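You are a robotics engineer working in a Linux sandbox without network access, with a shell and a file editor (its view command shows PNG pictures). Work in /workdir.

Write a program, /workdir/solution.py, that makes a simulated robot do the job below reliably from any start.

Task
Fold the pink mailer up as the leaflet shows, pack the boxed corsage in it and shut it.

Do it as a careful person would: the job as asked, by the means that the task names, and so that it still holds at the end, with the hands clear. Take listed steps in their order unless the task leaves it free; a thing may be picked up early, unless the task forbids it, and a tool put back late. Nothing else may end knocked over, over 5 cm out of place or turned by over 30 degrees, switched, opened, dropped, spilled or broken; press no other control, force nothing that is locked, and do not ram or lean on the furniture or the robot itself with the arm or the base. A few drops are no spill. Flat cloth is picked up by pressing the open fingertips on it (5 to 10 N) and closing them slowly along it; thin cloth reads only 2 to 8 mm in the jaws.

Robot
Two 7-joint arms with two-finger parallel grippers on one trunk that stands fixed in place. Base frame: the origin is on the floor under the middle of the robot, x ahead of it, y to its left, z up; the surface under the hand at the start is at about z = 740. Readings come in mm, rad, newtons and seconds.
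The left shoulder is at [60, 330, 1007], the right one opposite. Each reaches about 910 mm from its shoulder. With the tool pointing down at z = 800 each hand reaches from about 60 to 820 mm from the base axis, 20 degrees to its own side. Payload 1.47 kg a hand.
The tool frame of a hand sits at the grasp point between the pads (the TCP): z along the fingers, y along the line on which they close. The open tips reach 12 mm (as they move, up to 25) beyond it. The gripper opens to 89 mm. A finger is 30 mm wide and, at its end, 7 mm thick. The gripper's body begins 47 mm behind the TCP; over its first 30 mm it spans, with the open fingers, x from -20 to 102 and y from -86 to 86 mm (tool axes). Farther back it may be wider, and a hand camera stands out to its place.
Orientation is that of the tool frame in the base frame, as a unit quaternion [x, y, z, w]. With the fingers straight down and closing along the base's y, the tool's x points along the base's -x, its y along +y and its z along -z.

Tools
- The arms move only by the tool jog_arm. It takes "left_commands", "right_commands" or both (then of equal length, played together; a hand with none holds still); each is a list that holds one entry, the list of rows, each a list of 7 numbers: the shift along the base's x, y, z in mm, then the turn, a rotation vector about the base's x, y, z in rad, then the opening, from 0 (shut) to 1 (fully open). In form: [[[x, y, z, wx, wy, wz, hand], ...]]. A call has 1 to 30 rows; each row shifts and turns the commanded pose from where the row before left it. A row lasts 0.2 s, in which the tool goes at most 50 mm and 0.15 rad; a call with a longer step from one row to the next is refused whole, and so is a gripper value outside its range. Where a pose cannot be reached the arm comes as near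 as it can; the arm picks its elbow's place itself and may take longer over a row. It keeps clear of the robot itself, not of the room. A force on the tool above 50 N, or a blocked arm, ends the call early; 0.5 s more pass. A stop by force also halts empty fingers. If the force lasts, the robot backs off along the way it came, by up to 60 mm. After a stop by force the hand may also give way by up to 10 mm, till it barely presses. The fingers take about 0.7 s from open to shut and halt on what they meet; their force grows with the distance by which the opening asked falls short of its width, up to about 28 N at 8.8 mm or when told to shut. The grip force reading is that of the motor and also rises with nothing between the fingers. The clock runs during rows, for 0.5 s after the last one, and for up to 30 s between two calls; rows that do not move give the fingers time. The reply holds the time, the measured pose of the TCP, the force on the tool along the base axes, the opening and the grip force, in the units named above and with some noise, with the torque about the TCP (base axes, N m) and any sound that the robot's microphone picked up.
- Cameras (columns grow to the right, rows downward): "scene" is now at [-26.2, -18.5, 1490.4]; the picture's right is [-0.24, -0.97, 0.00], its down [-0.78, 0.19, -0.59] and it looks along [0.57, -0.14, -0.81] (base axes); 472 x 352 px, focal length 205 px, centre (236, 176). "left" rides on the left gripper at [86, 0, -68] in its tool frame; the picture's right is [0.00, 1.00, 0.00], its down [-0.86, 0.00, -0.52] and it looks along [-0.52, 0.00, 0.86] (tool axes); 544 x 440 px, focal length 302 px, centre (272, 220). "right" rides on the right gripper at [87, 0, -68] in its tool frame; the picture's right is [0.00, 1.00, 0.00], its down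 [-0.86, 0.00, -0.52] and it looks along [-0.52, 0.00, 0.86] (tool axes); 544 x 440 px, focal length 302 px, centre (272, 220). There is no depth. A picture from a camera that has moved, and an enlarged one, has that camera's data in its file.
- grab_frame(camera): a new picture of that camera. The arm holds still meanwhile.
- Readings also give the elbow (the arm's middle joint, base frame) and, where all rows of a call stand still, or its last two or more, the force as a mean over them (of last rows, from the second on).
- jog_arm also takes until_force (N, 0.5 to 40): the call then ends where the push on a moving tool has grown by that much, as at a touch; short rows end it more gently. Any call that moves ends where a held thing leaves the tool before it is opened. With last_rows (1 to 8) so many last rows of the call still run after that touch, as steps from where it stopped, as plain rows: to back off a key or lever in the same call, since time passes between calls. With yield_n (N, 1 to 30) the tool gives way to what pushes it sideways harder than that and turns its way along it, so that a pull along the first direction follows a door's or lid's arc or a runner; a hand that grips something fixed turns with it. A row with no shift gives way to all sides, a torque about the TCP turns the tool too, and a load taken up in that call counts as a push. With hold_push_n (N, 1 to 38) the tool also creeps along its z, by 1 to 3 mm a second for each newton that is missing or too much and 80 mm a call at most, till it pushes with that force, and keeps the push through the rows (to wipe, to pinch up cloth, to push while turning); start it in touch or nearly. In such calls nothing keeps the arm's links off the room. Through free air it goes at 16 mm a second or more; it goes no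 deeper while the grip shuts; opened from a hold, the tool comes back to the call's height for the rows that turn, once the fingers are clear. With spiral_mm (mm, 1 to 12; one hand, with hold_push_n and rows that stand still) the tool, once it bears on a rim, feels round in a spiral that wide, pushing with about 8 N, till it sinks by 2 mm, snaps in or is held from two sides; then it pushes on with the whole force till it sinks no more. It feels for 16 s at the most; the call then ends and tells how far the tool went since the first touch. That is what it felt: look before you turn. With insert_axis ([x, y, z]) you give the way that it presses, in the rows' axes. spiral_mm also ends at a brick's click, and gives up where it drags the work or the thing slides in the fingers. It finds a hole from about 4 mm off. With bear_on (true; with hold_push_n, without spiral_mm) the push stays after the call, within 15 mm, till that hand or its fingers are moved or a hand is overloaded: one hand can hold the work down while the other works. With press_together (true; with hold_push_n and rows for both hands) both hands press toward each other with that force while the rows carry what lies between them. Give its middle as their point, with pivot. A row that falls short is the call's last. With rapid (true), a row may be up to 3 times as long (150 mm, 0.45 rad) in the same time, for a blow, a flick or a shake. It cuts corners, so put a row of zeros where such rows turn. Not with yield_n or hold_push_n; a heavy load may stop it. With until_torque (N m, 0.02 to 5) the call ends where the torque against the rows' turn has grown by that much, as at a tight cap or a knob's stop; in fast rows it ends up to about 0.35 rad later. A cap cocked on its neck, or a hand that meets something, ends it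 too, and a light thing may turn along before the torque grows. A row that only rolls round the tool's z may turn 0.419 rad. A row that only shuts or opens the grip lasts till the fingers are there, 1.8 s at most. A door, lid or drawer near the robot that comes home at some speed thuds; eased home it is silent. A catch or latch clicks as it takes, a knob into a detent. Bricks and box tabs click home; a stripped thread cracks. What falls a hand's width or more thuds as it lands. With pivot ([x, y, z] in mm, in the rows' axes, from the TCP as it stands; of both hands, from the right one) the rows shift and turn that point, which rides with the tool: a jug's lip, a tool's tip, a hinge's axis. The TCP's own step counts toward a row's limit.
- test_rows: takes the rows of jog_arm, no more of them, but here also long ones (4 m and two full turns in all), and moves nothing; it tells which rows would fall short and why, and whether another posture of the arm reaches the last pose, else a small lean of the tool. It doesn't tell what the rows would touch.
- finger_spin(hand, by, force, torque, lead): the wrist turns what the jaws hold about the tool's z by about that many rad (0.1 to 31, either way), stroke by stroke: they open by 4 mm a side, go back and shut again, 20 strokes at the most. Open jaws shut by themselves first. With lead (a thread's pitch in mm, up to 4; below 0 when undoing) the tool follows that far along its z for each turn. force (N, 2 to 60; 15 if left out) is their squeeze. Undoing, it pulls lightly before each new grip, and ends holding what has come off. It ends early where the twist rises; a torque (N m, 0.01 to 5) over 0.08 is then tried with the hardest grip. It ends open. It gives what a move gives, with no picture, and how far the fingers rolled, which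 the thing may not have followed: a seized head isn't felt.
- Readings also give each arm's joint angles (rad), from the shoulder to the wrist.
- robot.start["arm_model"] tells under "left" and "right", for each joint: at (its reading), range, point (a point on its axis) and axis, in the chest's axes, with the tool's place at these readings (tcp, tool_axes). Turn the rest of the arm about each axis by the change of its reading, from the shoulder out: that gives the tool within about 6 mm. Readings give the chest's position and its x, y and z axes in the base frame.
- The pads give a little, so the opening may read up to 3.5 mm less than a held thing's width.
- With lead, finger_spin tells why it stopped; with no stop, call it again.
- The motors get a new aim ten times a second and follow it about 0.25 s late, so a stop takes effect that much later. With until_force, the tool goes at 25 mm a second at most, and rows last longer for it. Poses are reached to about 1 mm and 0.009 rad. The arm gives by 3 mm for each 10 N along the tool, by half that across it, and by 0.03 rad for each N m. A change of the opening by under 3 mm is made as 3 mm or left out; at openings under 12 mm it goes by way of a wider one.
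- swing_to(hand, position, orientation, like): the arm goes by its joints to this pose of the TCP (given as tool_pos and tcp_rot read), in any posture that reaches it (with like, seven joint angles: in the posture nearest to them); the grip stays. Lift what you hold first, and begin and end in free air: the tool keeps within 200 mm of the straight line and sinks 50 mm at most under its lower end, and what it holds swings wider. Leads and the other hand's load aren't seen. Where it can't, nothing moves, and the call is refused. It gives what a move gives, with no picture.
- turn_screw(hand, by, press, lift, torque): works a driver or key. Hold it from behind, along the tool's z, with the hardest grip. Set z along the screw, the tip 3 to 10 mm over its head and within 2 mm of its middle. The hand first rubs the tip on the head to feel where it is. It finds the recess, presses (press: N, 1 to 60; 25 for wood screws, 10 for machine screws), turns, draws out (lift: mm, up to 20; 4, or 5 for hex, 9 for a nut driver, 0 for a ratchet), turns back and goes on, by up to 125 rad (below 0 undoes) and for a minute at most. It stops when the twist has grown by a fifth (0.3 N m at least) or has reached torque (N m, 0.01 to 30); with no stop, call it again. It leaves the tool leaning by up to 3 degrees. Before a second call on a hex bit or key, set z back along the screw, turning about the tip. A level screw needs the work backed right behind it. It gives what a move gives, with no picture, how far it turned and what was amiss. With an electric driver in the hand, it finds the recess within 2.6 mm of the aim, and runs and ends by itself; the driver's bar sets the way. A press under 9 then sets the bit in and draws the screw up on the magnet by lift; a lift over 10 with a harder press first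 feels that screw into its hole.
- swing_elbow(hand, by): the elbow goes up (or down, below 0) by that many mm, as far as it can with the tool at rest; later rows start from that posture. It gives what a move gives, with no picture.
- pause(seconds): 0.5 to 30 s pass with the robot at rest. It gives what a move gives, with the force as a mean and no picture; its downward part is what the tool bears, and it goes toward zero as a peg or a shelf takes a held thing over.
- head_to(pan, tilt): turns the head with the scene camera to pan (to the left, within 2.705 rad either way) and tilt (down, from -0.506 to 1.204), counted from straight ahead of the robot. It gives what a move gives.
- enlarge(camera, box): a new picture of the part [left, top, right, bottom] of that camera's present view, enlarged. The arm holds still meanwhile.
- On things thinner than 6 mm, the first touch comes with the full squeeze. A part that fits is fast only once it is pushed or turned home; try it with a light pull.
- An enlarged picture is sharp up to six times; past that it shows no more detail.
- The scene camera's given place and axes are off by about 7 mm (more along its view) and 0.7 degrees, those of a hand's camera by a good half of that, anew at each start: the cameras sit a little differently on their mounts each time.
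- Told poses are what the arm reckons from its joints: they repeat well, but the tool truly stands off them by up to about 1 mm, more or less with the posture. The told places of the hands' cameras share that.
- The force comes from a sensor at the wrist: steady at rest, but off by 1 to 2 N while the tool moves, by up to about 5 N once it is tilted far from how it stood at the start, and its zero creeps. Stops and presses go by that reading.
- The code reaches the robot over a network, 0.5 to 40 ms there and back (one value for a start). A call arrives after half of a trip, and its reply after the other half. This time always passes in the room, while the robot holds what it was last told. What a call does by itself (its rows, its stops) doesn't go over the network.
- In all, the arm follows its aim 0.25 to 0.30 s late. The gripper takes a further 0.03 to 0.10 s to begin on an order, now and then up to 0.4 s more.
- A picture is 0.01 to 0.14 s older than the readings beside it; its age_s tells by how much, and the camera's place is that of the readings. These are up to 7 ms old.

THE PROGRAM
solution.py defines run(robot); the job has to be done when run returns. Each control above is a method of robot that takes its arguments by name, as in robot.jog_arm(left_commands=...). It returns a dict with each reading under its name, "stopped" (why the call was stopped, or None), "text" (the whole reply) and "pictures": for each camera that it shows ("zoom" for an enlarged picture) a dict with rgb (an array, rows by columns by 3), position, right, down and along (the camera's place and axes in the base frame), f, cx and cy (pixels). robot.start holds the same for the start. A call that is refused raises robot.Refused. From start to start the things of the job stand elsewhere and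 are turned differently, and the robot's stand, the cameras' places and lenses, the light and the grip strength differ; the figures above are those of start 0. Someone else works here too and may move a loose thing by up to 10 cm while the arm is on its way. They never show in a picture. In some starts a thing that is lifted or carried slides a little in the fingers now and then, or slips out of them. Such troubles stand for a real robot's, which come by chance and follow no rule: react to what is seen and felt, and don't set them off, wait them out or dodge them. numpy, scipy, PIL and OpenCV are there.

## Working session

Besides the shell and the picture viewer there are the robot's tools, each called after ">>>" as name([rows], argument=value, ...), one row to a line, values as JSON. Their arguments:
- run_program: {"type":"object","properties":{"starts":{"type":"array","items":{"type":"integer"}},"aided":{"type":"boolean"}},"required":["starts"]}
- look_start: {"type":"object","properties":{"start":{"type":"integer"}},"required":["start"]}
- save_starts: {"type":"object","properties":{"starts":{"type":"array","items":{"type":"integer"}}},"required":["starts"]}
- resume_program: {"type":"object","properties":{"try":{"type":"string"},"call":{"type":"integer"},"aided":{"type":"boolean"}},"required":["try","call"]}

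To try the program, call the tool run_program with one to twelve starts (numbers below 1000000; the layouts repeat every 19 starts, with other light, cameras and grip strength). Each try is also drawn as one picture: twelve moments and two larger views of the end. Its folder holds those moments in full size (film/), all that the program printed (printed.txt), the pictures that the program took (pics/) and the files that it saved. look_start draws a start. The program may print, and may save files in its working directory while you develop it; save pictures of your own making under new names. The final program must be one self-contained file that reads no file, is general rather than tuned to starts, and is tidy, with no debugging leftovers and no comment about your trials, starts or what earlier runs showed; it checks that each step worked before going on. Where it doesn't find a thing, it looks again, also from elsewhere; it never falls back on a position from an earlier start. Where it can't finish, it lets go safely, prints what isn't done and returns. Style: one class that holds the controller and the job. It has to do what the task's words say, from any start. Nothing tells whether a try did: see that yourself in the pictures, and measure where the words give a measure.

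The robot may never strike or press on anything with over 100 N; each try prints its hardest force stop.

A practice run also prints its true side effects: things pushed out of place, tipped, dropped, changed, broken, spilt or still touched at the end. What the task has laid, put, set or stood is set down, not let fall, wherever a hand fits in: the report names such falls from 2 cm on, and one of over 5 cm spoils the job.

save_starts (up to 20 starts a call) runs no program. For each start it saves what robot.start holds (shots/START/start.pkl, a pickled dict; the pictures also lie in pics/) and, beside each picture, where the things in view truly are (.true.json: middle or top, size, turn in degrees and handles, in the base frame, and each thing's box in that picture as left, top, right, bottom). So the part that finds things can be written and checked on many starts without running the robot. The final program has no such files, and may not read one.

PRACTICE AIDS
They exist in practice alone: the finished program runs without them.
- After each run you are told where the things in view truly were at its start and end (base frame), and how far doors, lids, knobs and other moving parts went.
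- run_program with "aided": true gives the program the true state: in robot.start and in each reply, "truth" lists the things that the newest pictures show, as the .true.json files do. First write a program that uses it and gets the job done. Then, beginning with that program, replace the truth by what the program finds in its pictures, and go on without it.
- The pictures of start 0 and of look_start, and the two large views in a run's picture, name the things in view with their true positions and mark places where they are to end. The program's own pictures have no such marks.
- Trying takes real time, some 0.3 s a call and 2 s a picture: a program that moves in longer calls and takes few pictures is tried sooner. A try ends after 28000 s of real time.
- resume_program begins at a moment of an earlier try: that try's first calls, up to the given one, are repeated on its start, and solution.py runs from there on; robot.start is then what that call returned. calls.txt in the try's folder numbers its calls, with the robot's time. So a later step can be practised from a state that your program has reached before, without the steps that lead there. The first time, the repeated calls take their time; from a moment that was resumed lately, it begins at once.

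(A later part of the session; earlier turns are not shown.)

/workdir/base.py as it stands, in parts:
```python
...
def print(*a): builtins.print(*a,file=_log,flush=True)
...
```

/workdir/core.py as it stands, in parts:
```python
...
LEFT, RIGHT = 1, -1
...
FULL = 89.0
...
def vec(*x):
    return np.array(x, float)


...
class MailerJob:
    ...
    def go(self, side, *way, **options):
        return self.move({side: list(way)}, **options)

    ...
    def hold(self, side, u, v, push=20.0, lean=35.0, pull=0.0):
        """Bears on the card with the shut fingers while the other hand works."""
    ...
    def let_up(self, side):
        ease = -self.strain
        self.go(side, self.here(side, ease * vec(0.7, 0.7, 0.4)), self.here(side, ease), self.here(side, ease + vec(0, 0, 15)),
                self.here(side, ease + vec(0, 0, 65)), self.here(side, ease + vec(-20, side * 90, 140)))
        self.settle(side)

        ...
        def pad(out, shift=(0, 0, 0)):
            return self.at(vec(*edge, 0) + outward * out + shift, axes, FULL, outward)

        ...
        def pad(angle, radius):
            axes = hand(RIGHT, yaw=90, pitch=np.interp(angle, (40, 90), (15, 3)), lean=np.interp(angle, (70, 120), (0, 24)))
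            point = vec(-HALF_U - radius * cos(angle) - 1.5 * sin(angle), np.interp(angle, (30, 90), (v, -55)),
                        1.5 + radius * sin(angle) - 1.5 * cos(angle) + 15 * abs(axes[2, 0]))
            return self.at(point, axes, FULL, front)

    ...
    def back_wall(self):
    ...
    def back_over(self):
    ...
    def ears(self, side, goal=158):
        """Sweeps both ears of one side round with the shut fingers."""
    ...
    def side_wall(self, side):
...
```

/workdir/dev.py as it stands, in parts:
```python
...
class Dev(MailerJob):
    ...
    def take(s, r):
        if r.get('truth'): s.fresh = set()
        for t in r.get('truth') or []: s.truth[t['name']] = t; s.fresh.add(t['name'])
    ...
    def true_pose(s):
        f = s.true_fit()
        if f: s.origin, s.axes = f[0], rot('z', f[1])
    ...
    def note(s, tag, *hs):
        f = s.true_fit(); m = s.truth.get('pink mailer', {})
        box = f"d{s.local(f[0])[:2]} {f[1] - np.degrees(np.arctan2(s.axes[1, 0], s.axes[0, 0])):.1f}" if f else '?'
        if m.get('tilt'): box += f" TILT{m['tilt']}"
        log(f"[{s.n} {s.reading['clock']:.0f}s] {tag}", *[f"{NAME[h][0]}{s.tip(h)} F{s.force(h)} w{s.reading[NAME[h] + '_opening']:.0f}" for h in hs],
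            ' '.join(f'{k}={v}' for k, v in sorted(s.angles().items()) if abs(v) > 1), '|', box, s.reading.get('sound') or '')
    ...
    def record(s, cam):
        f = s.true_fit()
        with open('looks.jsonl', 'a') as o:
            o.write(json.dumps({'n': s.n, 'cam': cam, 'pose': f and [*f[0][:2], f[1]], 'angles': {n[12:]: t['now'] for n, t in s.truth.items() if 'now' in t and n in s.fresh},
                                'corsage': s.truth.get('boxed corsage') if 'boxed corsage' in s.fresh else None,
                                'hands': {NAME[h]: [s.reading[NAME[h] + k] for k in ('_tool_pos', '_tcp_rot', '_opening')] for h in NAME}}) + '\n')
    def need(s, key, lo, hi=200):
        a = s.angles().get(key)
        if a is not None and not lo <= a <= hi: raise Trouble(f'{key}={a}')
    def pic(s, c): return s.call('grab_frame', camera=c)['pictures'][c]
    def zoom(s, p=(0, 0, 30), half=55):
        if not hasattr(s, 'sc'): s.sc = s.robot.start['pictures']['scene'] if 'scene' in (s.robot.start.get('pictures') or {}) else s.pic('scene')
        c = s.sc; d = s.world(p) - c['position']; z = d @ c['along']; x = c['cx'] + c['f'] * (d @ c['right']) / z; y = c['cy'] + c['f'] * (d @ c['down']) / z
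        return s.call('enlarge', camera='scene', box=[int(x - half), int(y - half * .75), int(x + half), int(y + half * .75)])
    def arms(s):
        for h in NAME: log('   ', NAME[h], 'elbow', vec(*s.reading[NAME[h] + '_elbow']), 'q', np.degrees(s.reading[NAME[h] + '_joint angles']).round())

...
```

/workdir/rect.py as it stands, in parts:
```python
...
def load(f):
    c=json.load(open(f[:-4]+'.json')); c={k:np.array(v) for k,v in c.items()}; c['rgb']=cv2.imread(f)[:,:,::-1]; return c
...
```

```bash
cd /workdir && cat core.py
```

```text
import numpy as np
import cv2
from scipy.spatial.transform import Rotation

LEFT, RIGHT = 1, -1
NAME = {LEFT: 'left', RIGHT: 'right'}
DOWN = np.diag([-1.0, 1.0, -1.0])
FULL = 89.0
ELBOW_ROOM = {LEFT: 560.0, RIGHT: 325.0}

CARD = 3.0
HALF_U, HALF_V = 56.5, 93.2
WALL = 59.0
EAR_V = 89.9


def vec(*x):
    return np.array(x, float)


def rot(axis, degrees):
    return Rotation.from_euler(axis, degrees, degrees=True).as_matrix()


def cos(degrees):
    return np.cos(np.radians(degrees))


def sin(degrees):
    return np.sin(np.radians(degrees))


def hand(side, lean=0.0, yaw=0.0, pitch=0.0, swing=0.0):
    """Tool axes in the mailer's frame: fingers down, turned by yaw, then the wrist leant out to
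    its own side, pitched toward the robot and swung round the vertical toward the robot."""
    return rot('z', side * swing) @ rot('y', -pitch) @ rot('x', -side * lean) @ rot('z', side * yaw) @ DOWN


def reach(width):
    """How far the fingertips stand beyond the TCP at this opening."""
    return np.sqrt(55.0 ** 2 - (width / 2 - 9) ** 2) - 30


class Trouble(Exception):
    """A step that could not be finished."""


class MailerJob:
    def __init__(self, robot):
        self.robot = robot
        self.reading = robot.start
        self.aim, self.width = {}, {}
        for side in NAME:
            self.aim[side] = self.measured(side)
            self.width[side] = float(self.reading[NAME[side] + '_opening'])
        self.origin, self.axes = vec(0, 0, 740), np.eye(3)

    # ------------------------------------------------------------------ motion

    def call(self, tool, **arguments):
        reply = getattr(self.robot, tool)(**arguments)
        if 'left_tool_pos' in reply:
            self.reading = reply
        return reply

    def measured(self, side):
        name = NAME[side]
        return vec(*self.reading[name + '_tool_pos']), Rotation.from_quat(self.reading[name + '_tcp_rot']).as_matrix()

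    def force(self, side):
        return self.axes.T @ vec(*self.reading[NAME[side] + '_contact_force'])

    def world(self, point):
        return self.origin + np.asarray(point, float) @ self.axes.T

    def local(self, point):
        return (np.asarray(point, float) - self.origin) @ self.axes

    def tip(self, side):
        position, axes = self.measured(side)
        return self.local(position + axes[:, 2] * reach(self.reading[NAME[side] + '_opening']))

    def at(self, point, axes, width=0.0, toward=None):
        """The way point that puts the middle between the fingertips on a point of the mailer's frame,
        or, with toward, the inner edge of the fingertip that lies in that direction."""
        offset = vec(0, 0, reach(width))
        if toward is not None:
            offset[1] = width / 2 * np.sign(axes[:, 1] @ toward)
        return self.world(point - axes @ offset), self.axes @ axes, width

    @staticmethod
    def rows(start, way, step, turn):
        (position, axes), rows = start, []
        for goal, goal_axes, width in way:
            shift = goal - position
            spin = Rotation.from_matrix(goal_axes @ axes.T).as_rotvec()
            count = max(1, int(np.ceil(max(np.linalg.norm(shift) / step, np.linalg.norm(spin) / turn))))
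            rows += [[*map(float, shift / count), *map(float, spin / count), float(np.clip(width / FULL, 0, 1))]] * count
            position, axes = goal, goal_axes
        return rows

    def move(self, ways, step=45.0, turn=0.145, **options):
        """Plays lists of way points (position, axes, opening), one list for each hand that moves."""
        rows = {side: self.rows(self.aim[side], way, step, turn) for side, way in ways.items()}
        count = max(map(len, rows.values()))
        for side, way in ways.items():
            rows[side] += [[0.0] * 6 + rows[side][-1][6:]] * (count - len(rows[side]))
            self.aim[side], self.width[side] = way[-1][:2], way[-1][2]
        for first in range(0, count, 30):
            commands = {NAME[side] + '_commands': [part[first:first + 30]] for side, part in rows.items()}
            stopped = self.call('jog_arm', **commands, **options)['stopped']
            if stopped:
                break
        if stopped or options:
            for side in ways:
                self.aim[side] = self.measured(side)
        return stopped

    def go(self, side, *way, **options):
        return self.move({side: list(way)}, **options)

    def here(self, side, shift=(0, 0, 0), width=None):
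        position, axes = self.aim[side]
        return position + self.axes @ vec(*shift), axes, self.width[side] if width is None else width

    def settle(self, side):
        self.aim[side] = self.measured(side)

    def wait(self, seconds):
        self.call('pause', seconds=seconds)

    # ------------------------------------------------------------------ arm postures

    def chain(self, side, joints):
        """Tool position, tool axes, joint places and joint axes for many postures at once."""
        model = self.robot.start['arm_model'][NAME[side]]
        points = np.array(model['point']) + self.robot.start['chest position']
        turn, shift = np.broadcast_to(np.eye(3), (len(joints), 3, 3)), np.zeros((len(joints), 3))
        places, axes = [], []
        for point, axis, angle in zip(points, np.array(model['axis']), (joints - model['at']).T):
            places.append(turn @ point + shift)
            axes.append(turn @ axis)
            turn = turn @ Rotation.from_rotvec(np.outer(angle, axis)).as_matrix()
            shift = places[-1] - turn @ point
        tool = turn @ (np.array(model['tcp']) + self.robot.start['chest position']) + shift
        return tool, turn @ np.array(model['tool_axes']).T, np.stack(places, 1), np.stack(axes, 1)

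    def approach(self, side, joints, position, axes, elbow_y=None):
        """One least-motion step of many postures toward a tool pose; also gives the error and the joint places."""
        tool, tool_axes, places, joint_axes = self.chain(side, joints)
        jacobian = np.concatenate([np.cross(joint_axes, tool[:, None] - places) / 1000, joint_axes], 2)
        error = np.hstack([(position - tool) / 1000, Rotation.from_matrix(axes @ tool_axes.transpose(0, 2, 1)).as_rotvec()])
        if elbow_y is not None:
            lever = np.cross(joint_axes, places[:, 3:4] - places)[:, :, 1:2] / 1000
            lever[:, 3:] = 0
            jacobian = np.concatenate([jacobian, lever], 2)
            error = np.hstack([error, (elbow_y - places[:, 3, 1])[:, None] / 1000])
        square = jacobian.transpose(0, 2, 1) @ jacobian + 1e-4 * np.eye(error.shape[1])
        step = (jacobian @ np.linalg.solve(square, error[:, :, None]))[:, :, 0]
        step /= np.maximum(1, np.abs(step).max(1, keepdims=True) / 0.4)
        return joints + step, np.linalg.norm(error, axis=1), places

    def strain_of(self, side, joints, start, way):
        """How near each posture comes to a joint's end, a stretched wrist or the room beside the shoulder along a way."""
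        limits = np.array(self.robot.start['arm_model'][NAME[side]]['range'])
        (position, axes), worst = start, np.zeros(len(joints))
        for row in self.rows(start, way, 45.0, 0.145):
            position, axes = position + row[:3], Rotation.from_rotvec(row[3:6]).as_matrix() @ axes
            joints, _, places = self.approach(side, joints, position, axes)
            room = np.degrees(np.minimum(joints - limits[:, 0], limits[:, 1] - joints))
            room[:, 3] += 8
            outside = side * places[:, 3:5, 1] - ELBOW_ROOM[side]
            worst = np.maximum.reduce([worst, (25 - room.min(1)) / 12, (22 - np.degrees(abs(joints[:, 5]))) / 18,
                                       (outside.max(1) + 25) / 25, (230 - side * places[:, 3, 1]) / 150])
        return worst

    def enter(self, side, way):
        """Goes to the first point of a way through free air, in a posture that can follow the rest."""
        now = vec(*self.reading[NAME[side] + '_joint angles'])
        staying = self.strain_of(side, now[None], self.aim[side], way)[0]
        if staying > 0.9:
            elbows = np.repeat(side * np.linspace(170, ELBOW_ROOM[side] - 25, 6), 3)
            joints = np.tile(np.radians([[35, -5, 0, 130, q5, q6, 0] for q5, q6 in ((-30, 55), (80, 50), (-90, -50))]), (6, 1))
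            for _ in range(30):
                joints, error, _ = self.approach(side, joints, *way[0][:2], elbows)
            joints = (joints + np.pi) % (2 * np.pi) - np.pi
            strain = self.strain_of(side, joints, way[0][:2], way) + 10 * (error > 0.005)
            cost = np.maximum(strain, 0.3) + 0.03 * np.abs(joints - now).sum(1) + 0.8 * (joints[:, 5] < 0)
            for part in np.linspace(0.15, 0.85, 5):
                tool, _, places, _ = self.chain(side, now + (joints - now) * part)
                astray = np.linalg.norm(tool - (1 - part) * self.aim[side][0] - part * way[0][0], axis=1)
                cost += np.maximum(astray - 70, 0) / 400 + np.maximum(side * places[:, 3, 1] - ELBOW_ROOM[side] - 15, 0) / 100
            best = np.argmin(cost)
            self.note(f'plan {NAME[side]} stay {staying:.2f} best {strain[best]:.2f} {np.degrees(joints[best]).round()}')
            if strain[best] < staying - 0.1:
                self.call('swing_to', hand=NAME[side], position=way[0][0].tolist(), like=joints[best].tolist(),
                          orientation=Rotation.from_matrix(way[0][1]).as_quat().tolist())
                self.settle(side)
        self.go(side, way[0])

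    # ------------------------------------------------------------------ holding

    def hold(self, side, u, v, push=20.0, lean=35.0, pull=0.0):
        """Bears on the card with the shut fingers while the other hand works."""
        axes = hand(side, lean)

        def over(height, out=0.0):
            return self.at(vec(u, v + side * out, CARD + 7 * sin(lean) + height), axes)

        self.enter(side, [over(130, 50), over(60, 5), over(1)])
        self.look(side)
        self.go(side, over(60, 5), over(12), over(1))
        shift = vec(-0.12 * push - pull, side * 0.04 * push, 0)
        way = [self.here(side, shift * part) for part in (0, 0, 0.3, 0.6, 0.9, 1, 1, 1)]
        self.go(side, *way, hold_push_n=push, bear_on=True, insert_axis=[0, 0, -1])
        self.strain = shift - vec(0, 0, 0.38 * push)
        self.note('hold', side)

    def let_up(self, side):
        ease = -self.strain
        self.go(side, self.here(side, ease * vec(0.7, 0.7, 0.4)), self.here(side, ease), self.here(side, ease + vec(0, 0, 15)),
                self.here(side, ease + vec(0, 0, 65)), self.here(side, ease + vec(-20, side * 90, 140)))
        self.settle(side)

    def drag(self, x, y):
        """Slides the flat blank to a place and squares it, with a finger of each hand on it."""
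        spots = {side: vec(0, side * 180, CARD) for side in NAME}

        def over(side, height, origin=None, axes=None):
            origin, axes = (self.origin, self.axes) if origin is None else (origin, axes)
            tool = hand(side, yaw=80)
            return origin + axes @ spots[side] + vec(0, 0, height + reach(0)), tool, 0.0

        goal = vec(x, y, self.origin[2])
        angle = np.degrees(np.arctan2(self.axes[1, 0], self.axes[0, 0]))
        count = int(max(abs(angle) / 5, np.linalg.norm(goal - self.origin) / 20)) + 1
        ways = {side: [over(side, -2.5, self.origin + (goal - self.origin) * part, rot('z', angle * (1 - part)))
                       for part in np.linspace(0, 1, count + 1)] for side in NAME}
        for side in NAME:
            self.enter(side, [over(side, 200), *ways[side]])
        self.move({side: [over(side, 40), over(side, 8), over(side, 2), ways[side][0]] for side in NAME})
        self.note('drag down', LEFT, RIGHT)
        self.move({side: ways[side] + ways[side][-1:] for side in NAME})
        self.note('dragged', LEFT, RIGHT)
        self.move({side: [self.here(side, (0, 0, 8)), self.here(side, (0, 0, 200))] for side in NAME})
        self.origin, self.axes = goal, np.eye(3)

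    # ------------------------------------------------------------------ folding

    def flick(self, side, edge, outward, yaw, lead, path, then):
        """Raises a flap that lies flat: a pad presses on its edge and takes it up by friction.
        The path gives the edge's way as shifts from where it lies; then is the way that the hand takes next."""
        outward = vec(*outward, 0)
        axes = Rotation.from_rotvec(np.radians(2) * np.cross([0, 0, 1], outward)).as_matrix() @ hand(side, yaw=yaw)

        def pad(out, shift=(0, 0, 0)):
            return self.at(vec(*edge, 0) + outward * out + shift, axes, FULL, outward)

        self.enter(side, [pad(7, (0, 0, 130)), pad(7), *then])
        self.look(side)
        self.go(side, pad(7, (0, 0, 12)), pad(7, (0, 0, 4)))
        self.go(side, pad(7, (0, 0, -4)), step=1, until_force=2)
        floor = vec(0, 0, self.measured(side)[0][2] - pad(7)[0][2])
        dip = vec(0, 0, -0.8 - 0.3 * lead * outward[0] * (outward[0] > 0))
        way = [pad(-lead * part, floor + dip * part) for part in (0, 0.5, 1, 1)]
        way += [pad(-lead, floor + dip + vec(0, 0, 1.5))] + [pad(-lead, floor + shift) for shift in path]
        self.go(side, *way)
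        self.note(f'flicked {floor[2]:.1f}', side)
        self.go(side, pad(15, path[-1]), pad(15, path[-1] * vec(0, 0, 1)))
        self.note('released')

    def front_wall(self):
        front, v = vec(-1, 0, 0), -35.0

        def pad(angle, radius):
            axes = hand(RIGHT, yaw=90, pitch=np.interp(angle, (40, 90), (15, 3)), lean=np.interp(angle, (70, 120), (0, 24)))
            point = vec(-HALF_U - radius * cos(angle) - 1.5 * sin(angle), np.interp(angle, (30, 90), (v, -55)),
                        1.5 + radius * sin(angle) - 1.5 * cos(angle) + 15 * abs(axes[2, 0]))
            return self.at(point, axes, FULL, front)

        def sweep():
            return [pad(angle, np.interp(angle, (5, 45), (54, 46))) for angle in range(5, 146, 10)]

        path = [vec(58 * (1 - cos(angle)) - ease, 0, 58 * sin(angle)) for angle, ease in ((6, 0), (18, 0), (32, 1), (46, 2), (58, 3))]
        self.flick(RIGHT, (-HALF_U - WALL, v), front[:2], 90, 10.5, path, sweep())
        self.go(RIGHT, pad(4, 68), *sweep())
        self.note('front over', RIGHT)
        self.wait(7)
        self.go(RIGHT, *sweep()[-2:5:-1], pad(70, 130))
        self.look(RIGHT)
        self.note('front done')

    def back_wall(self):
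        back = vec(1, 0, 0)

        def pad(angle, radius):
            axes = hand(RIGHT, yaw=95, pitch=np.interp(angle, (30, 70), (-10, 0)))
            return self.at(vec(HALF_U + radius * cos(angle), -108, radius * sin(angle)), axes, FULL, back)

        def sweep():
            return [pad(angle, np.interp(angle, (2, 20, 60), (156, 147, 136))) for angle in (2, 5, 10, *range(20, 101, 10))]

        path = [vec(-156 * (1 - cos(angle)), 0, 156 * sin(angle)) for angle in (2, 7, 15, 24, 33, 42)]
        self.flick(RIGHT, (211.0, -107.3), (0.97, -0.242), 104, 6.0, path, sweep())
        self.go(RIGHT, pad(2, 168), *sweep())
        self.note('back up', RIGHT)
        self.go(RIGHT, pad(80, 136), pad(60, 138), pad(40, 150), pad(40, 200), pad(55, 270))
        self.look(RIGHT)
        self.note('back free')

    def back_over(self):
        back = vec(1, 0, 0)

        def pad(angle, radius):
            return self.at(vec(HALF_U + radius * cos(angle), 0, radius * sin(angle)), hand(RIGHT, yaw=90), FULL, back)

        way = [pad(angle, np.interp(angle, (30, 60), (212, 198))) for angle in range(30, 151, 10)]
        self.enter(RIGHT, [pad(55, 270), pad(40, 262), *way])
        self.go(RIGHT, pad(40, 262), pad(30, 235), *way)
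        self.note('back over', RIGHT)
        self.wait(7)
        self.go(RIGHT, *way[-2:3:-1], pad(70, 205), pad(72, 280), self.at(vec(0, -220, 270), hand(RIGHT, yaw=80), 0))
        self.look(RIGHT)
        self.note('back done')

    def ears(self, side, goal=158):
        """Sweeps both ears of one side round with the shut fingers."""
        def sweep(end):
            axes = hand(side, lean=50, swing=12 * (end > 0))
            hinge = vec(end * 60.0, side * EAR_V, 20)
            corners = np.array([[x, y, 0] for x in (-15, 15) for y in (-7, 7)]) @ axes.T

            def tip(angle, radius=None, gap=0.0, rise=0.0):
                along = vec(-end * sin(angle), side * cos(angle), 0)
                push = vec(-end * cos(angle), -side * sin(angle), 0)
                radius = radius or 39 - 10 * sin(2 * angle)
                return self.at(hinge + along * radius - push * (1.5 + gap + max(corners @ push)) + vec(0, 0, rise), axes)

            fold = [tip(0, 95, 18, 35), tip(0, 36, 18)] + [tip(angle) for angle in (*range(0, goal - 5, 15), goal, goal, goal)]
            return fold, [tip(angle) for angle in (140, 120, 100, 80, 60)] + [tip(20, 100, 0, 35)]

        def entry():
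            return self.at(vec(-20, side * 200, 130), hand(side, lean=50))

        self.enter(side, [entry(), *sum(sweep(-1) + sweep(1), [])])
        self.look(side)
        for end in (-1, 1):
            fold, leave = sweep(end)
            self.go(side, *fold)
            self.note('ear over', side)
            self.go(side, *leave)
        self.go(side, entry())
        self.look(side)
        self.note('ears done')

    def side_wall(self, side):
        outward = vec(0, side, 0)

        def finger(x, z, lean, width, which):
            return self.at(vec(0, side * (HALF_V + x), z), hand(side, lean), width, outward * which)

        def polar(angle, radius, height=1.5):
            return radius * cos(angle), height + radius * sin(angle)

        def raising():
            way = [finger(*polar(angle, radius), 10, 45, 1) for angle, radius in
                   ((2, 134), (2, 123), (4, 117), (10, 114), (20, 110), (32, 106), (45, 102), (60, 100), (75, 98), (90, 96))]
            return way + [finger(*polar(angle, 40, 60.7), 12, 45, 1) for angle in (110, 130, 145)]

        def rolling():
            way = [finger(x + 7, z, 12, 34, -1) for x, z in (polar(35, 115), *[polar(angle, 92) for angle in (42, 55, 70, 85, 95)])]
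            way += [finger(x + 7, z + 1.5, 12, 34, -1) for x, z in (polar(angle, 34, 60.7) for angle in (120, 135, 150, 165, 180))]
            return way + [finger(4, 48, 8, 34, 1), finger(2.5, 38, 3, 34, 1), finger(2, 28, 0, 34, 1)]

        path = [vec(0, -side * 60 * (1 - cos(angle)), 60 * sin(angle)) for angle in (6, 18, 34, 50, 66)]
        self.flick(side, (0, side * 216.5), outward[:2], 0, 6.0, path, raising() + rolling())
        self.go(side, self.here(side, width=45), *raising())
        self.note('side up', side)
        self.go(side, *raising()[-2:6:-1], finger(90, 115, 12, 45, 1), finger(115, 125, 12, 34, -1))
        self.look(side)
        self.note('side free')
        way = rolling()
        self.go(side, *way[:11])
        self.note('rolled', side)
        self.go(side, *way[11:])
        self.note('down', side)
        self.go(side, *[finger(2, z, 0, width, 1) for z, width in ((25, 27), (25, 27), (22, 20), (22, 20), (20, 14), (20, 14))])
        self.note('closing', side)
        self.go(side, *[self.at(vec(0, side * EAR_V, 17), hand(side), 0)] * 4)
        self.note('pinched', side)
```

```bash
cd /workdir && cat dev.py t1.py mk2.sh v.sh; cat rect.py
```

```text
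import builtins, json, time
np.set_printoptions(precision=1, suppress=True, linewidth=200)
_log = open('log.txt', 'w')
def log(*a): builtins.print(*a, file=_log, flush=True)

class Dev(MailerJob):
    def __init__(s, robot, n=0):
        s.n = n; s.truth = {}; s.fresh = set(); s.t0 = time.time()
        s.take(robot.start)
        MailerJob.__init__(s, robot)
        s.true_pose()
    def take(s, r):
        if r.get('truth'): s.fresh = set()
        for t in r.get('truth') or []: s.truth[t['name']] = t; s.fresh.add(t['name'])
    def call(s, tool, **kw):
        s.n += 1
        r = MailerJob.call(s, tool, **kw); s.take(r)
        if r.get('stopped') and 'as much as was asked' not in r['stopped']:
            log('STOP', s.n, r['stopped'][:120])
            if 'blocked' in r['stopped'] or 'limit' in r['stopped']: s.arms(); raise Trouble('stop')
        return r
    def move(s, ways, **kw):
        st = MailerJob.move(s, ways, **kw)
        for h in ways:
            p, R = s.measured(h); e = p - s.aim[h][0]; er = Rotation.from_matrix(R @ s.aim[h][1].T).magnitude()
            if np.linalg.norm(e) > 5 or er > 0.05:
                log('OFF', s.n, NAME[h], s.axes.T @ e, round(er, 3), s.force(h), [l[:200] for l in s.reading['text'].split('\n') if l.split(':')[0] not in s.reading and 'truth' not in l[:30]][:2])
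        return st
    def true_fit(s):
        M = {'pink mailer': ('centre', (0, 0)), 'pink mailer front wall': ('pivot', (-56.5, 0)), 'pink mailer back wall': ('pivot', (56.5, 0)),
             'pink mailer left outer wall': ('pivot', (0, 93.2)), 'pink mailer right outer wall': ('pivot', (0, -93.2))}
        P = [(q, s.truth[n][k][:2]) for n, (k, q) in M.items() if n in s.fresh]
        if len(P) < 3: return None
        a, b = np.array([p[0] for p in P], float), np.array([p[1] for p in P], float)
        H = (a - a.mean(0)).T @ (b - b.mean(0)); ang = np.degrees(np.arctan2(H[0, 1] - H[1, 0], H[0, 0] + H[1, 1]))
        R = rot('z', ang); return vec(*(b.mean(0) - R[:2, :2] @ a.mean(0)), 740), ang
    def true_pose(s):
        f = s.true_fit()
        if f: s.origin, s.axes = f[0], rot('z', f[1])
    def angles(s):
        return {(''.join(w[0] for w in n.split()[2:]) if n != 'pink mailer lid' else 'lid'): round(t['now']) for n, t in s.truth.items() if 'now' in t and n in s.fresh}
    def note(s, tag, *hs):
        f = s.true_fit(); m = s.truth.get('pink mailer', {})
        box = f"d{s.local(f[0])[:2]} {f[1] - np.degrees(np.arctan2(s.axes[1, 0], s.axes[0, 0])):.1f}" if f else '?'
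        if m.get('tilt'): box += f" TILT{m['tilt']}"
        log(f"[{s.n} {s.reading['clock']:.0f}s] {tag}", *[f"{NAME[h][0]}{s.tip(h)} F{s.force(h)} w{s.reading[NAME[h] + '_opening']:.0f}" for h in hs],
            ' '.join(f'{k}={v}' for k, v in sorted(s.angles().items()) if abs(v) > 1), '|', box, s.reading.get('sound') or '')
    def look(s, side):
        s.pic(NAME[side]); s.record(NAME[side]); s.true_pose()
    def record(s, cam):
        f = s.true_fit()
        with open('looks.jsonl', 'a') as o:
            o.write(json.dumps({'n': s.n, 'cam': cam, 'pose': f and [*f[0][:2], f[1]], 'angles': {n[12:]: t['now'] for n, t in s.truth.items() if 'now' in t and n in s.fresh},
                                'corsage': s.truth.get('boxed corsage') if 'boxed corsage' in s.fresh else None,
                                'hands': {NAME[h]: [s.reading[NAME[h] + k] for k in ('_tool_pos', '_tcp_rot', '_opening')] for h in NAME}}) + '\n')
    def need(s, key, lo, hi=200):
        a = s.angles().get(key)
        if a is not None and not lo <= a <= hi: raise Trouble(f'{key}={a}')
    def pic(s, c): return s.call('grab_frame', camera=c)['pictures'][c]
    def zoom(s, p=(0, 0, 30), half=55):
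        if not hasattr(s, 'sc'): s.sc = s.robot.start['pictures']['scene'] if 'scene' in (s.robot.start.get('pictures') or {}) else s.pic('scene')
        c = s.sc; d = s.world(p) - c['position']; z = d @ c['along']; x = c['cx'] + c['f'] * (d @ c['right']) / z; y = c['cy'] + c['f'] * (d @ c['down']) / z
        return s.call('enlarge', camera='scene', box=[int(x - half), int(y - half * .75), int(x + half), int(y + half * .75)])
    def arms(s):
        for h in NAME: log('   ', NAME[h], 'elbow', vec(*s.reading[NAME[h] + '_elbow']), 'q', np.degrees(s.reading[NAME[h] + '_joint angles']).round())

def run(robot):
    j = Dev(robot, START)
    try: main(j)
    except Trouble as e: log('TROUBLE', e); j.note('end', LEFT, RIGHT)
START=0
def main(j):
    j.drag(345,100); j.note('after drag'); j.true_pose()
    j.hold(LEFT,35,30,35,pull=3)
    j.front_wall(); j.need('fw',70)
    j.go(RIGHT,j.at(vec(-40,-170,140),hand(RIGHT,yaw=90),FULL))
    j.back_wall(); j.need('bw',30)
    j.let_up(LEFT)
    j.hold(LEFT,0,135,20,40)
    j.back_over(); j.need('bw',65)
    j.let_up(LEFT); j.zoom(); j.record('zoom')
    j.hold(RIGHT,0,-20,20,30); j.arms()
    j.ears(LEFT); j.arms()
    j.let_up(RIGHT)
    j.hold(LEFT,0,38,25,20); j.arms()
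    j.ears(RIGHT); j.arms(); j.need('rfe',55); j.need('rbe',55)
    j.side_wall(RIGHT); j.arms()
#!/bin/bash
cat core.py dev.py "$@" > solution.py; python3 -m py_compile solution.py
#!/bin/bash
# v.sh [n pictures] [cols] [width] : log + montage of newest run
d=$(ls -d runs/* | tail -1); cat $d/log.txt 2>/dev/null
n=${1:-3}; [ $n -gt 0 ] && python3 mont.py -c ${2:-3} -w ${3:-472} $(ls $d/pics/*.png | grep -v /000_ | tail -$n)
true
import json, cv2, numpy as np, pickle, sys
def load(f):
    c=json.load(open(f[:-4]+'.json')); c={k:np.array(v) for k,v in c.items()}; c['rgb']=cv2.imread(f)[:,:,::-1]; return c
def proj(c,P):
    d=P-c['position']; z=d@c['along']
    return np.stack([c['cx']+c['f']*(d@c['right'])/z, c['cy']+c['f']*(d@c['down'])/z],-1)
if __name__=='__main__':
    x,y,a=pickle.load(open('poses.pkl','rb'))[7]
    S=3.2
    us=np.arange(290,-130,-1/S); vs=np.arange(230,-230,-1/S)
    V,U=np.meshgrid(vs,us)
    P=np.stack([x+U*np.cos(a)-V*np.sin(a),y+U*np.sin(a)+V*np.cos(a),0*U+743],-1)
    c=load('runs/003_start7/pics/008_zoom.png')
    m=proj(c,P).astype(np.float32)
    im=cv2.remap(np.ascontiguousarray(c['rgb'][:,:,::-1]),m[...,0]-.5,m[...,1]-.5,cv2.INTER_CUBIC)
    for u in range(-120,290,20):
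        r=int((290-u)*S); cv2.line(im,(0,r),(im.shape[1],r),(255,255,0) if u%100==0 else (90,90,60),1); cv2.putText(im,str(u),(0,r),0,.45,(0,255,255))
    for v in range(-220,230,20):
        r=int((230-v)*S); cv2.line(im,(r,0),(r,im.shape[0]),(255,255,0) if v%100==0 else (90,90,60),1); cv2.putText(im,str(v),(r,12),0,.45,(0,255,255))
    cv2.imwrite('pics/z.png',im)
```

```bash
cd /workdir && ls runs; cat runs/020_start3/log.txt; ls runs/020_start3 runs/020_start3/pics runs/020_start3/film; nproc; free -g
```

```text
002_start7
003_start7
004_start7
005_start4
006_start4
007_start4
008_start4
009_start4
010_start4
011_start4
012_start4
013_start4
014_start4
015_start3
016_start12
016_start3
017_start3
018_start3
019_start3
020_start3
[1 2s] plan right stay 2.65 best 0.16 [  1. -28.  37. 138.  18.  66. -73.]  | d[0.1 0.1] -0.1 
[4 8s] drag down l[  0.4 180.4   3.6] F[-1.6  0.6  6.3] w0 r[   0.  -180.     3.1] F[-2.4 -3.6  9.6] w0  | d[0. 0.] -0.1 
[5 9s] dragged l[-19.7 189.2   3.5] F[ 2.5 -2.2  6. ] w0 r[  21.3 -166.3    3. ] F[-4.4 -2.2 11.3] w0  | d[2.9 9.5] 3.4 
[6 11s] after drag  | d[ 2.6 -2. ] -3.3 
[6 11s] plan left stay 5.06 best 0.00 [ -7. -16.  11. 150.  48.  56. 150.]  | d[0. 0.] 0.0 
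[11 21s] hold l[34.6 29.4  4.5] F[-2.3 -0.1 34.4] w0  | d[ 0.  -0.2] -0.1 
[11 21s] plan right stay 1.04 best 0.50 [-36. -12.  98. 130.  13.  49. -34.]  | d[ 0.  -0.2] -0.1 
[17 29s] flicked -0.5 r[-39.3 -35.2  51.4] F[-6.1 -2.7  3.5] w89 fw=57 | d[ 2.6 -0.3] 0.8 
[18 30s] released fw=24 | d[ 2.6 -0.3] 0.8 
[19 34s] front over r[ 24.  -53.5  40.7] F[-2.4  0.7  5.4] w89 fw=135 lfe=-2 rfe=-2 | d[ 3.  -0.4] 1.0 
[22 44s] front done fw=80 | d[0. 0.] 0.0 
[23 45s] plan right stay 1.03 best 0.00 [ 11.  26.  27. 100. -12.  59. -32.] fw=80 | d[0. 0.] 0.0 
[29 54s] flicked 0.6 r[121.3 -95.2 106.5] F[ 0.4 -0.1 -0.2] w89 bw=7 fw=80 lid=-2 | d[-0.4  0.2] -0.2 
[30 55s] released bw=7 fw=80 lid=-2 | d[-0.4  0.2] -0.2 
STOP 31 stopped in row 15 (left hand): the force on the tool passed its limit at 50 N (the readings are from after the stop); th
    left elbow [ 150.1  313.9 1290.2] q [ -1.   8.  19. 151.  74.  32. 126.]
    right elbow [  90.  -292.2 1301.2] q [ 11.  -1.  37. 132.   1.  48. -34.]
TROUBLE stop
[31 58s] end l[28.7 31.8  6. ] F[-2.3  2.8  5.8] w0 r[   4.5 -107.5  132.9] F[ 1.4 -1.5  0.1] w89 bw=64 fw=79 lid=19 rlw=13 | d[-20.2  14.4] -14.6 
runs/020_start3:
calls.txt
film
film.png
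log.txt
looks.jsonl
pics
printed.txt
solution.py

runs/020_start3/film:
00_0s.png
01_6s.png
02_11s.png
03_11s.png
04_16s.png
05_23s.png
06_29s.png
07_42s.png
08_47s.png
09_47s.png
10_54s.png
11_58s.png

runs/020_start3/pics:
000_left.json
000_left.png
000_right.json
000_right.png
000_scene.json
000_scene.png
012_left.json
012_left.png
018_right.json
018_right.png
028_right.json
028_right.png
033_right.json
033_right.png
2
               total        used        free      shared  buff/cache   available
Mem:               3           0           3           0           0           3
Swap:              0           0           0
```

View /workdir/start0/pics/000_scene.png

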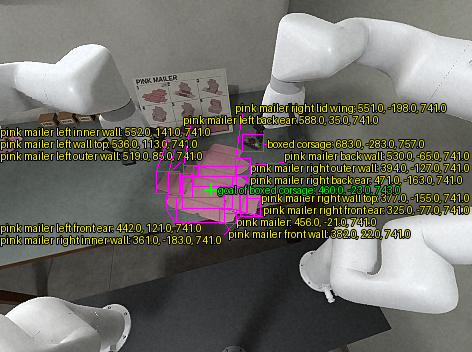

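```bash
cd /workdir && python3 mont.py -c 2 -w 640 runs/020_start3/film/09_47s.png runs/020_start3/film/10_54s.png runs/020_start3/film/11_58s.png runs/020_start3/pics/033_right.png; cat mont.py; cat runs/020_start3/calls.txt | cut -c1-150 | tail -15
```

```text
import cv2, glob, sys, numpy as np, os
def mont(fs, out, cols=3, size=(544,440)):
    ims=[]
    for f in fs:
        im=cv2.imread(f)
        h,w=im.shape[:2]; s=min(size[0]/w,size[1]/h)
        im=cv2.resize(im,(int(w*s),int(h*s)),interpolation=cv2.INTER_AREA if s<1 else cv2.INTER_CUBIC)
        c=np.zeros((size[1],size[0],3),np.uint8); c[:im.shape[0],:im.shape[1]]=im
        cv2.putText(c,os.path.basename(f)[:-4],(3,14),0,0.5,(0,255,255),1)
        ims.append(c)
    while len(ims)%cols: ims.append(np.zeros_like(ims[0]))
    cv2.imwrite(out, np.vstack([np.hstack(ims[i:i+cols]) for i in range(0,len(ims),cols)]))
if __name__=='__main__':
    import argparse
    p=argparse.ArgumentParser(); p.add_argument('files',nargs='+'); p.add_argument('-c',type=int,default=3); p.add_argument('-w',type=int,default=472); p.add_argument('-r',type=float,default=0.75); p.add_argument('-o',default='pics/z.png')
    a=p.parse_args(); mont(a.files,a.o,a.c,(a.w,int(a.w*a.r)))
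17 29.2 s jog_arm
18 30.1 s jog_arm
19 34.1 s jog_arm
20 41.6 s pause
21 44.2 s jog_arm
22 44.2 s grab_frame
23 45.4 s jog_arm
24 47.1 s swing_to
25 47.8 s jog_arm
26 47.9 s grab_frame
27 49.2 s jog_arm
28 50.9 s jog_arm
29 53.8 s jog_arm
30 54.8 s jog_arm
31 58.5 s jog_arm
```

View /workdir/pics/z.png

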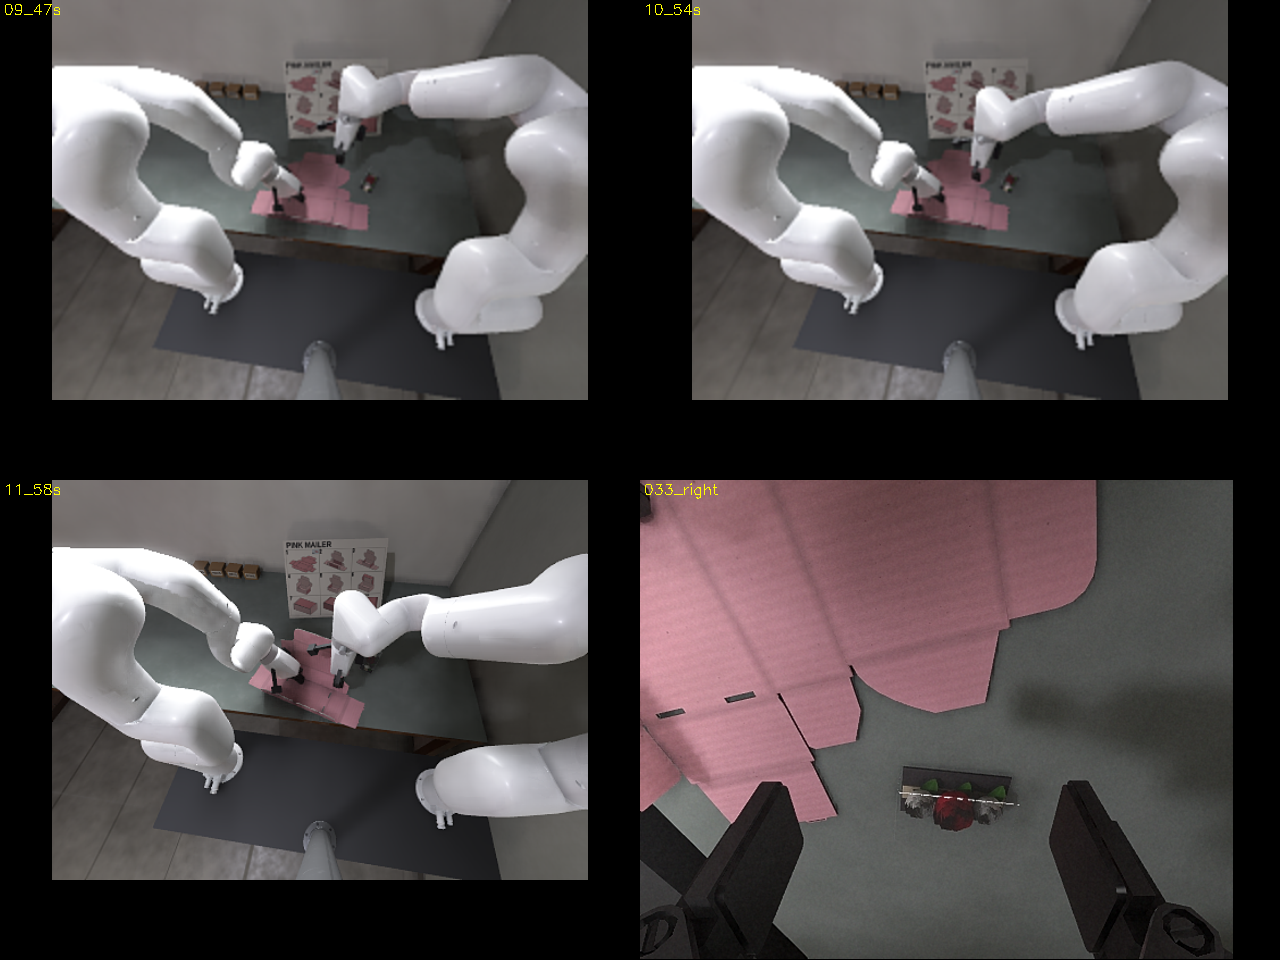

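```bash
cd /workdir && python3 - <<'E'
import pickle
s=pickle.load(open('shots/3/start.pkl','rb'))
print([k for k in s])
print(s['arm_model']); print(s['chest position'])
s2=pickle.load(open('shots/5/start.pkl','rb'))
print(s2['arm_model']['left']['at'], s2['chest position'])
E
```

```text
['stopped', 'text', 'clock', 'left_tool_pos', 'left_tcp_rot', 'left_contact_force', 'left_wrist_torque', 'left_opening', 'left_grip_force', 'left_joint angles', 'left_elbow', 'right_tool_pos', 'right_tcp_rot', 'right_contact_force', 'right_wrist_torque', 'right_opening', 'right_grip_force', 'right_joint angles', 'right_elbow', 'chest position', 'chest axes', 'head pan, tilt', 'pictures', 'arm_model']
{'left': {'at': [0.60214, -0.52936, -0.29199, 2.2403, -0.14818, 1.41249, -2.77246], 'range': [[-3.05433, 3.05433], [-2.02458, 2.05949], [-3.05433, 3.05433], [-0.05236, 3.15905], [-3.05433, 3.05433], [-1.65806, 3.10669], [-3.05433, 3.05433]], 'point': [[60.0, 330.0, 0.0], [60.0, 330.0, 0.0], [-61.9, 413.8, 252.9], [-17.6, 401.7, 278.3], [312.9, 285.1, 300.4], [312.9, 285.1, 300.4], [383.9, 257.5, 203.5]], 'axis': [[0.0, 0.0, -1.0], [0.5665, 0.8241, 0.0], [0.4161, -0.286, -0.8632], [0.3377, 0.93, -0.1454], [-0.9203, 0.3586, 0.1565], [0.3632, 0.9317, 0.0005], [-0.0013, 0.0, 1.0]], 'slides': [False, False, False, False, False, False, False], 'tcp': [384.1, 257.5, 53.7], 'tool_axes': [[-1.0, 0.0025, -0.0013], [0.0025, 1.0, 0.0], [0.0013, 0.0, -1.0]]}, 'right': {'at': [0.74037, -0.13317, -0.23021, 2.01568, -0.03229, 1.25507, -2.61887], 'range': [[-3.05433, 3.05433], [-2.02458, 2.05949], [-3.05433, 3.05433], [-0.05236, 3.15905], [-3.05433, 3.05433], [-1.65806, 3.10669], [-3.05433, 3.05433]], 'point': [[60.0, -330.0, 0.0], [60.0, -330.0, 0.0], [31.3, -356.3, 290.4], [76.7, -330.9, 297.2], [381.0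, -158.7, 264.7], [381.0, -158.7, 264.7], [447.0, -120.8, 167.8]], 'axis': [[0.0, 0.0, 1.0], [-0.6746, 0.7382, 0.0], [-0.0981, -0.0896, 0.9911], [-0.4899, 0.8713, 0.0303], [0.8241, 0.4741, -0.3098], [-0.4988, 0.8667, -0.0003], [0.0008, 0.0001, -1.0]], 'slides': [False, False, False, False, False, False, False], 'tcp': [447.1, -120.8, 18.0], 'tool_axes': [[-1.0, 0.0006, -0.0008], [0.0006, 1.0, 0.0001], [0.0008, 0.0001, -1.0]]}}
[-0.0, 0.1, 1007.0]
[-0.97093, -0.65171, 0.66532, 2.19144, 0.38397, 1.49749, 2.69863] [0.0, 0.0, 1007.2]
```

```bash
cd /workdir && python3 - <<'E'
import pickle,re
s=pickle.load(open('shots/3/start.pkl','rb'))
d=open('dev.py').read()
d=d.replace("class Dev(MailerJob):", "MODEL = %r\nclass Dev(MailerJob):" % s['arm_model'])
d=d.replace("        s.take(robot.start)\n","        s.take(robot.start)\n        robot.start.setdefault('arm_model', MODEL); robot.start.setdefault('chest position', [0, 0, 1007])\n")
open('dev.py','w').write(d)
c=open('core.py').read()
c=c.replace("for angle in (2, 5, 10, *range(20, 101, 10))]","for angle in (2, 5, 10, *range(20, 71, 10))]")
c=c.replace("self.go(RIGHT, pad(80, 136), pad(60, 138), pad(40, 150), pad(40, 200), pad(55, 270))","self.go(RIGHT, pad(55, 138), pad(40, 150), pad(30, 200), pad(45, 270))")
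open('core.py','w').write(c)
E
cat > t2.py <<'E'
START=30
def main(j):
    j.strain=vec(-7.2,1.4,-13.3); j.width[RIGHT]=FULL; j.width[LEFT]=0
    j.pic('right'); j.true_pose(); j.note('start',LEFT,RIGHT)
    j.flick=lambda *a: None
    j.back_wall(); j.need('bw',20); del j.flick
    j.let_up(LEFT)
    j.hold(LEFT,0,135,20,40)
    j.back_over(); j.need('bw',65)
    j.let_up(LEFT); j.zoom(); j.record('zoom')
    j.hold(RIGHT,0,-20,20,30); j.arms()
    j.ears(LEFT); j.arms()
    j.let_up(RIGHT)
    j.hold(LEFT,0,38,25,20); j.arms()
    j.ears(RIGHT); j.arms(); j.need('rfe',55); j.need('rbe',55)
    j.side_wall(RIGHT); j.arms()
E
./mk2.sh t2.py
```

```text
(no output)
```

>>> resume_program(try="020_start3", call=30, aided=true)

```text
start 3: the program ran to its end; ended at 85 s after 14 calls; force stops 0; side effects: mailer left side is still touched; picture: runs/021_start3/film.png
truly, at the start (base frame, mm): pink mailer middle [344.0, 89.0, 741.0], turned -97.0 degrees; boxed corsage middle [502.0, -124.0, 757.0], turned 157.0 degrees; pink mailer inside top [348.0, 88.0, 743.0], turned -97.0 degrees; pink mailer right back ear middle [413.0, -36.0, 741.0], turned to 0.0 degrees (shut 90.0, open 0.0); pink mailer right lid wing middle [501.0, -35.0, 741.0], turned to 0.0 degrees (shut 90.0, open 0.0); pink mailer right inner wall middle [320.0, -98.0, 741.0], turned to 0.0 degrees (shut 90.0, open 0.0); pink mailer right wall top middle [324.0, -66.0, 741.0], turned to 0.0 degrees (shut 90.0, open 0.0); pink mailer right outer wall middle [328.0, -33.0, 741.0], turned to -0.0 degrees (shut 90.0, open 0.0); pink mailer left inner wall middle [367.0, 275.0, 741.0], turned to 0.0 degrees (shut 90.0, open 0.0); pink mailer left wall top middle [363.0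, 243.0, 741.0], turned to 0.0 degrees (shut 90.0, open 0.0); pink mailer left outer wall middle [359.0, 211.0, 741.0], turned to -0.0 degrees (shut 90.0, open 0.0); pink mailer left back ear middle [442.0, 192.0, 741.0], turned to 0.0 degrees (shut 90.0, open 0.0); pink mailer left front ear middle [274.0, 213.0, 741.0], turned to -0.0 degrees (shut 90.0, open 0.0); pink mailer lid middle [513.0, 67.0, 741.0], turned to -0.0 degrees (shut 90.0, open 0.0); pink mailer back wall middle [429.0, 78.0, 741.0], turned to -0.0 degrees (shut 90.0, open 0.0); pink mailer left lid wing middle [527.0, 170.0, 741.0], turned to 0.0 degrees (shut 90.0, open 0.0)
truly, at the end (base frame, mm): pink mailer middle [350.0, 98.0, 741.0], turned -93.0 degrees; boxed corsage middle [502.0, -124.0, 757.0], turned 157.0 degrees; pink mailer inside top [354.0, 98.0, 743.0], turned -93.0 degrees; pink mailer left wall top middle [357.0, 254.0, 741.0], turned to 1.0 degrees (shut 90.0, open 0.0); pink mailer left outer wall middle [355.0, 221.0, 741.0], turned to -0.1 degrees (shut 90.0, open 0.0); pink mailer left inner wall middle [358.0, 286.0, 742.0], turned to 0.1 degrees (shut 90.0, open 0.0); pink mailer left front ear middle [293.0, 215.0, 769.0], turned to -1.1 degrees (shut 90.0, open 0.0); pink mailer left back ear middle [437.0, 209.0, 753.0], turned to 0.0 degrees (shut 90.0, open 0.0); pink mailer left lid wing middle [516.0, 194.0, 787.0], turned to -0.2 degrees (shut 90.0, open 0.0); pink mailer front wall middle [288.0, 101.0, 770.0], turned to 79.6 degrees (shut 90.0, open 0.0); pink mailer back wall middle [433.0, 94.0, 753.0], turned to 23.0 degrees (shut 90.0, open 0.0); pink mailer lid middle [511.0, 91.0, 786.0], turned to 0.4 degrees (shut 90.0, open 0.0); pink mailer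 right front ear middle [283.0, -14.0, 769.0], turned to -1.1 degrees (shut 90.0, open 0.0); pink mailer right outer wall middle [344.0, -25.0, 742.0], turned to 0.0 degrees (shut 90.0, open 0.0); pink mailer right back ear middle [427.0, -20.0, 753.0], turned to 0.0 degrees (shut 90.0, open 0.0); pink mailer tuck flap middle [585.0, 88.0, 818.0], turned to -0.0 degrees (shut 90.0, open 0.0)
truly, parts that move: pink mailer right back ear turns from 90 (shut) to 0 (open) degrees: 0 at the start, 0 to 0 on the way, 0 at the end; pink mailer right lid wing turns from 90 (shut) to 0 (open) degrees: 0 at the start, 0 to 3.3 on the way, 1.4 at the end; pink mailer right inner wall turns from 90 (shut) to 0 (open) degrees: 0 at the start, 0 to 0.4 on the way, 0.3 at the end; pink mailer right wall top turns from 90 (shut) to 0 (open) degrees: 0 at the start, -0.4 to 0 on the way, -0.3 at the end; pink mailer right outer wall turns from 90 (shut) to 0 (open) degrees: -0 at the start, -0 to 0.2 on the way, 0 at the end; pink mailer left inner wall turns from 90 (shut) to 0 (open) degrees: 0 at the start, 0 to 0.2 on the way, 0.1 at the end; pink mailer left wall top turns from 90 (shut) to 0 (open) degrees: 0 at the start, -0.2 to 1 on the way, 1 at the end; pink mailer left outer wall turns from 90 (shut) to 0 (open) degrees: -0 at the start, -0.1 to 0.1 on the way, -0.1 at the end
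```

```bash
cd /workdir; ./v.sh 6 3 420
```

```text
[31 55s] start l[34.  29.7  4.5] F[ 0.3 -0.2 35.4] w0 r[ 183. -100.  106.] F[0.2 0.7 0.4] w89 bw=7 fw=80 lid=-2 | d[0. 0.] -0.0 
[32 58s] back up r[  58.7 -103.8  127.9] F[ 2.  -0.1 -0.3] w89 bw=65 fw=80 lid=12 llw=-5 rlw=3 | d[-0.2  0.2] -0.0 
[34 60s] back free bw=24 fw=80 | d[0. 0.] 0.0 
OFF 35 left [ -8.6   1.1 -14.9] 0.022 [ 0.3 -0.3 -0.5] []
[39 67s] hold l[  0.4 134.7   5.6] F[-1.7 -2.7 20. ] w0 bw=23 fw=80 | d[-5.5 -0.1] -0.1 
[41 72s] back over r[-158.7   -0.2   98.6] F[0.3 0.2 0. ] w89 bw=23 fw=80 | d[-5.4 -0. ] 0.1 
[44 85s] back done bw=23 fw=80 | d[0. 0.] 0.0 
TROUBLE bw=23
[44 85s] end l[  6.  135.1   5.6] F[-1.7 -2.1 20.1] w0 r[   6.9 -218.9  269.5] F[ 0.1 -0.1 -0.3] w0 bw=23 fw=80 | d[0. 0.] 0.0 
```

```bash
cd /workdir && python3 - <<'E'
import json
for l in open('runs/021_start3/looks.jsonl'):
    d=json.loads(l); print(d['n'],d['cam'],d['pose'],list(d['angles']))
E
ls runs/021_start3/pics; python3 mont.py -c 2 -w 544 -r 0.81 runs/021_start3/pics/*.png
```

```text
34 right [350.0, 97.8, -2.4877771450503583] ['back wall', 'left outer wall', 'left back ear', 'right lid wing', 'front wall', 'left wall top', 'left front ear', 'lid', 'left lid wing', 'left inner wall', 'right back ear', 'tuck flap', 'right outer wall']
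37 left [355.2, 97.6, -2.532161405510976] ['back wall', 'left outer wall', 'left back ear', 'right lid wing', 'front wall', 'left wall top', 'left front ear', 'lid', 'left lid wing', 'left inner wall', 'right back ear', 'tuck flap', 'right outer wall']
44 right [349.8, 97.8, -2.4818587126282883] ['back wall', 'left outer wall', 'left back ear', 'front wall', 'left wall top', 'left front ear', 'lid', 'left lid wing', 'left inner wall', 'right back ear', 'tuck flap', 'right outer wall', 'right front ear']
040_right.json
040_right.png
044_right.json
044_right.png
047_left.json
047_left.png
057_right.json
057_right.png
```

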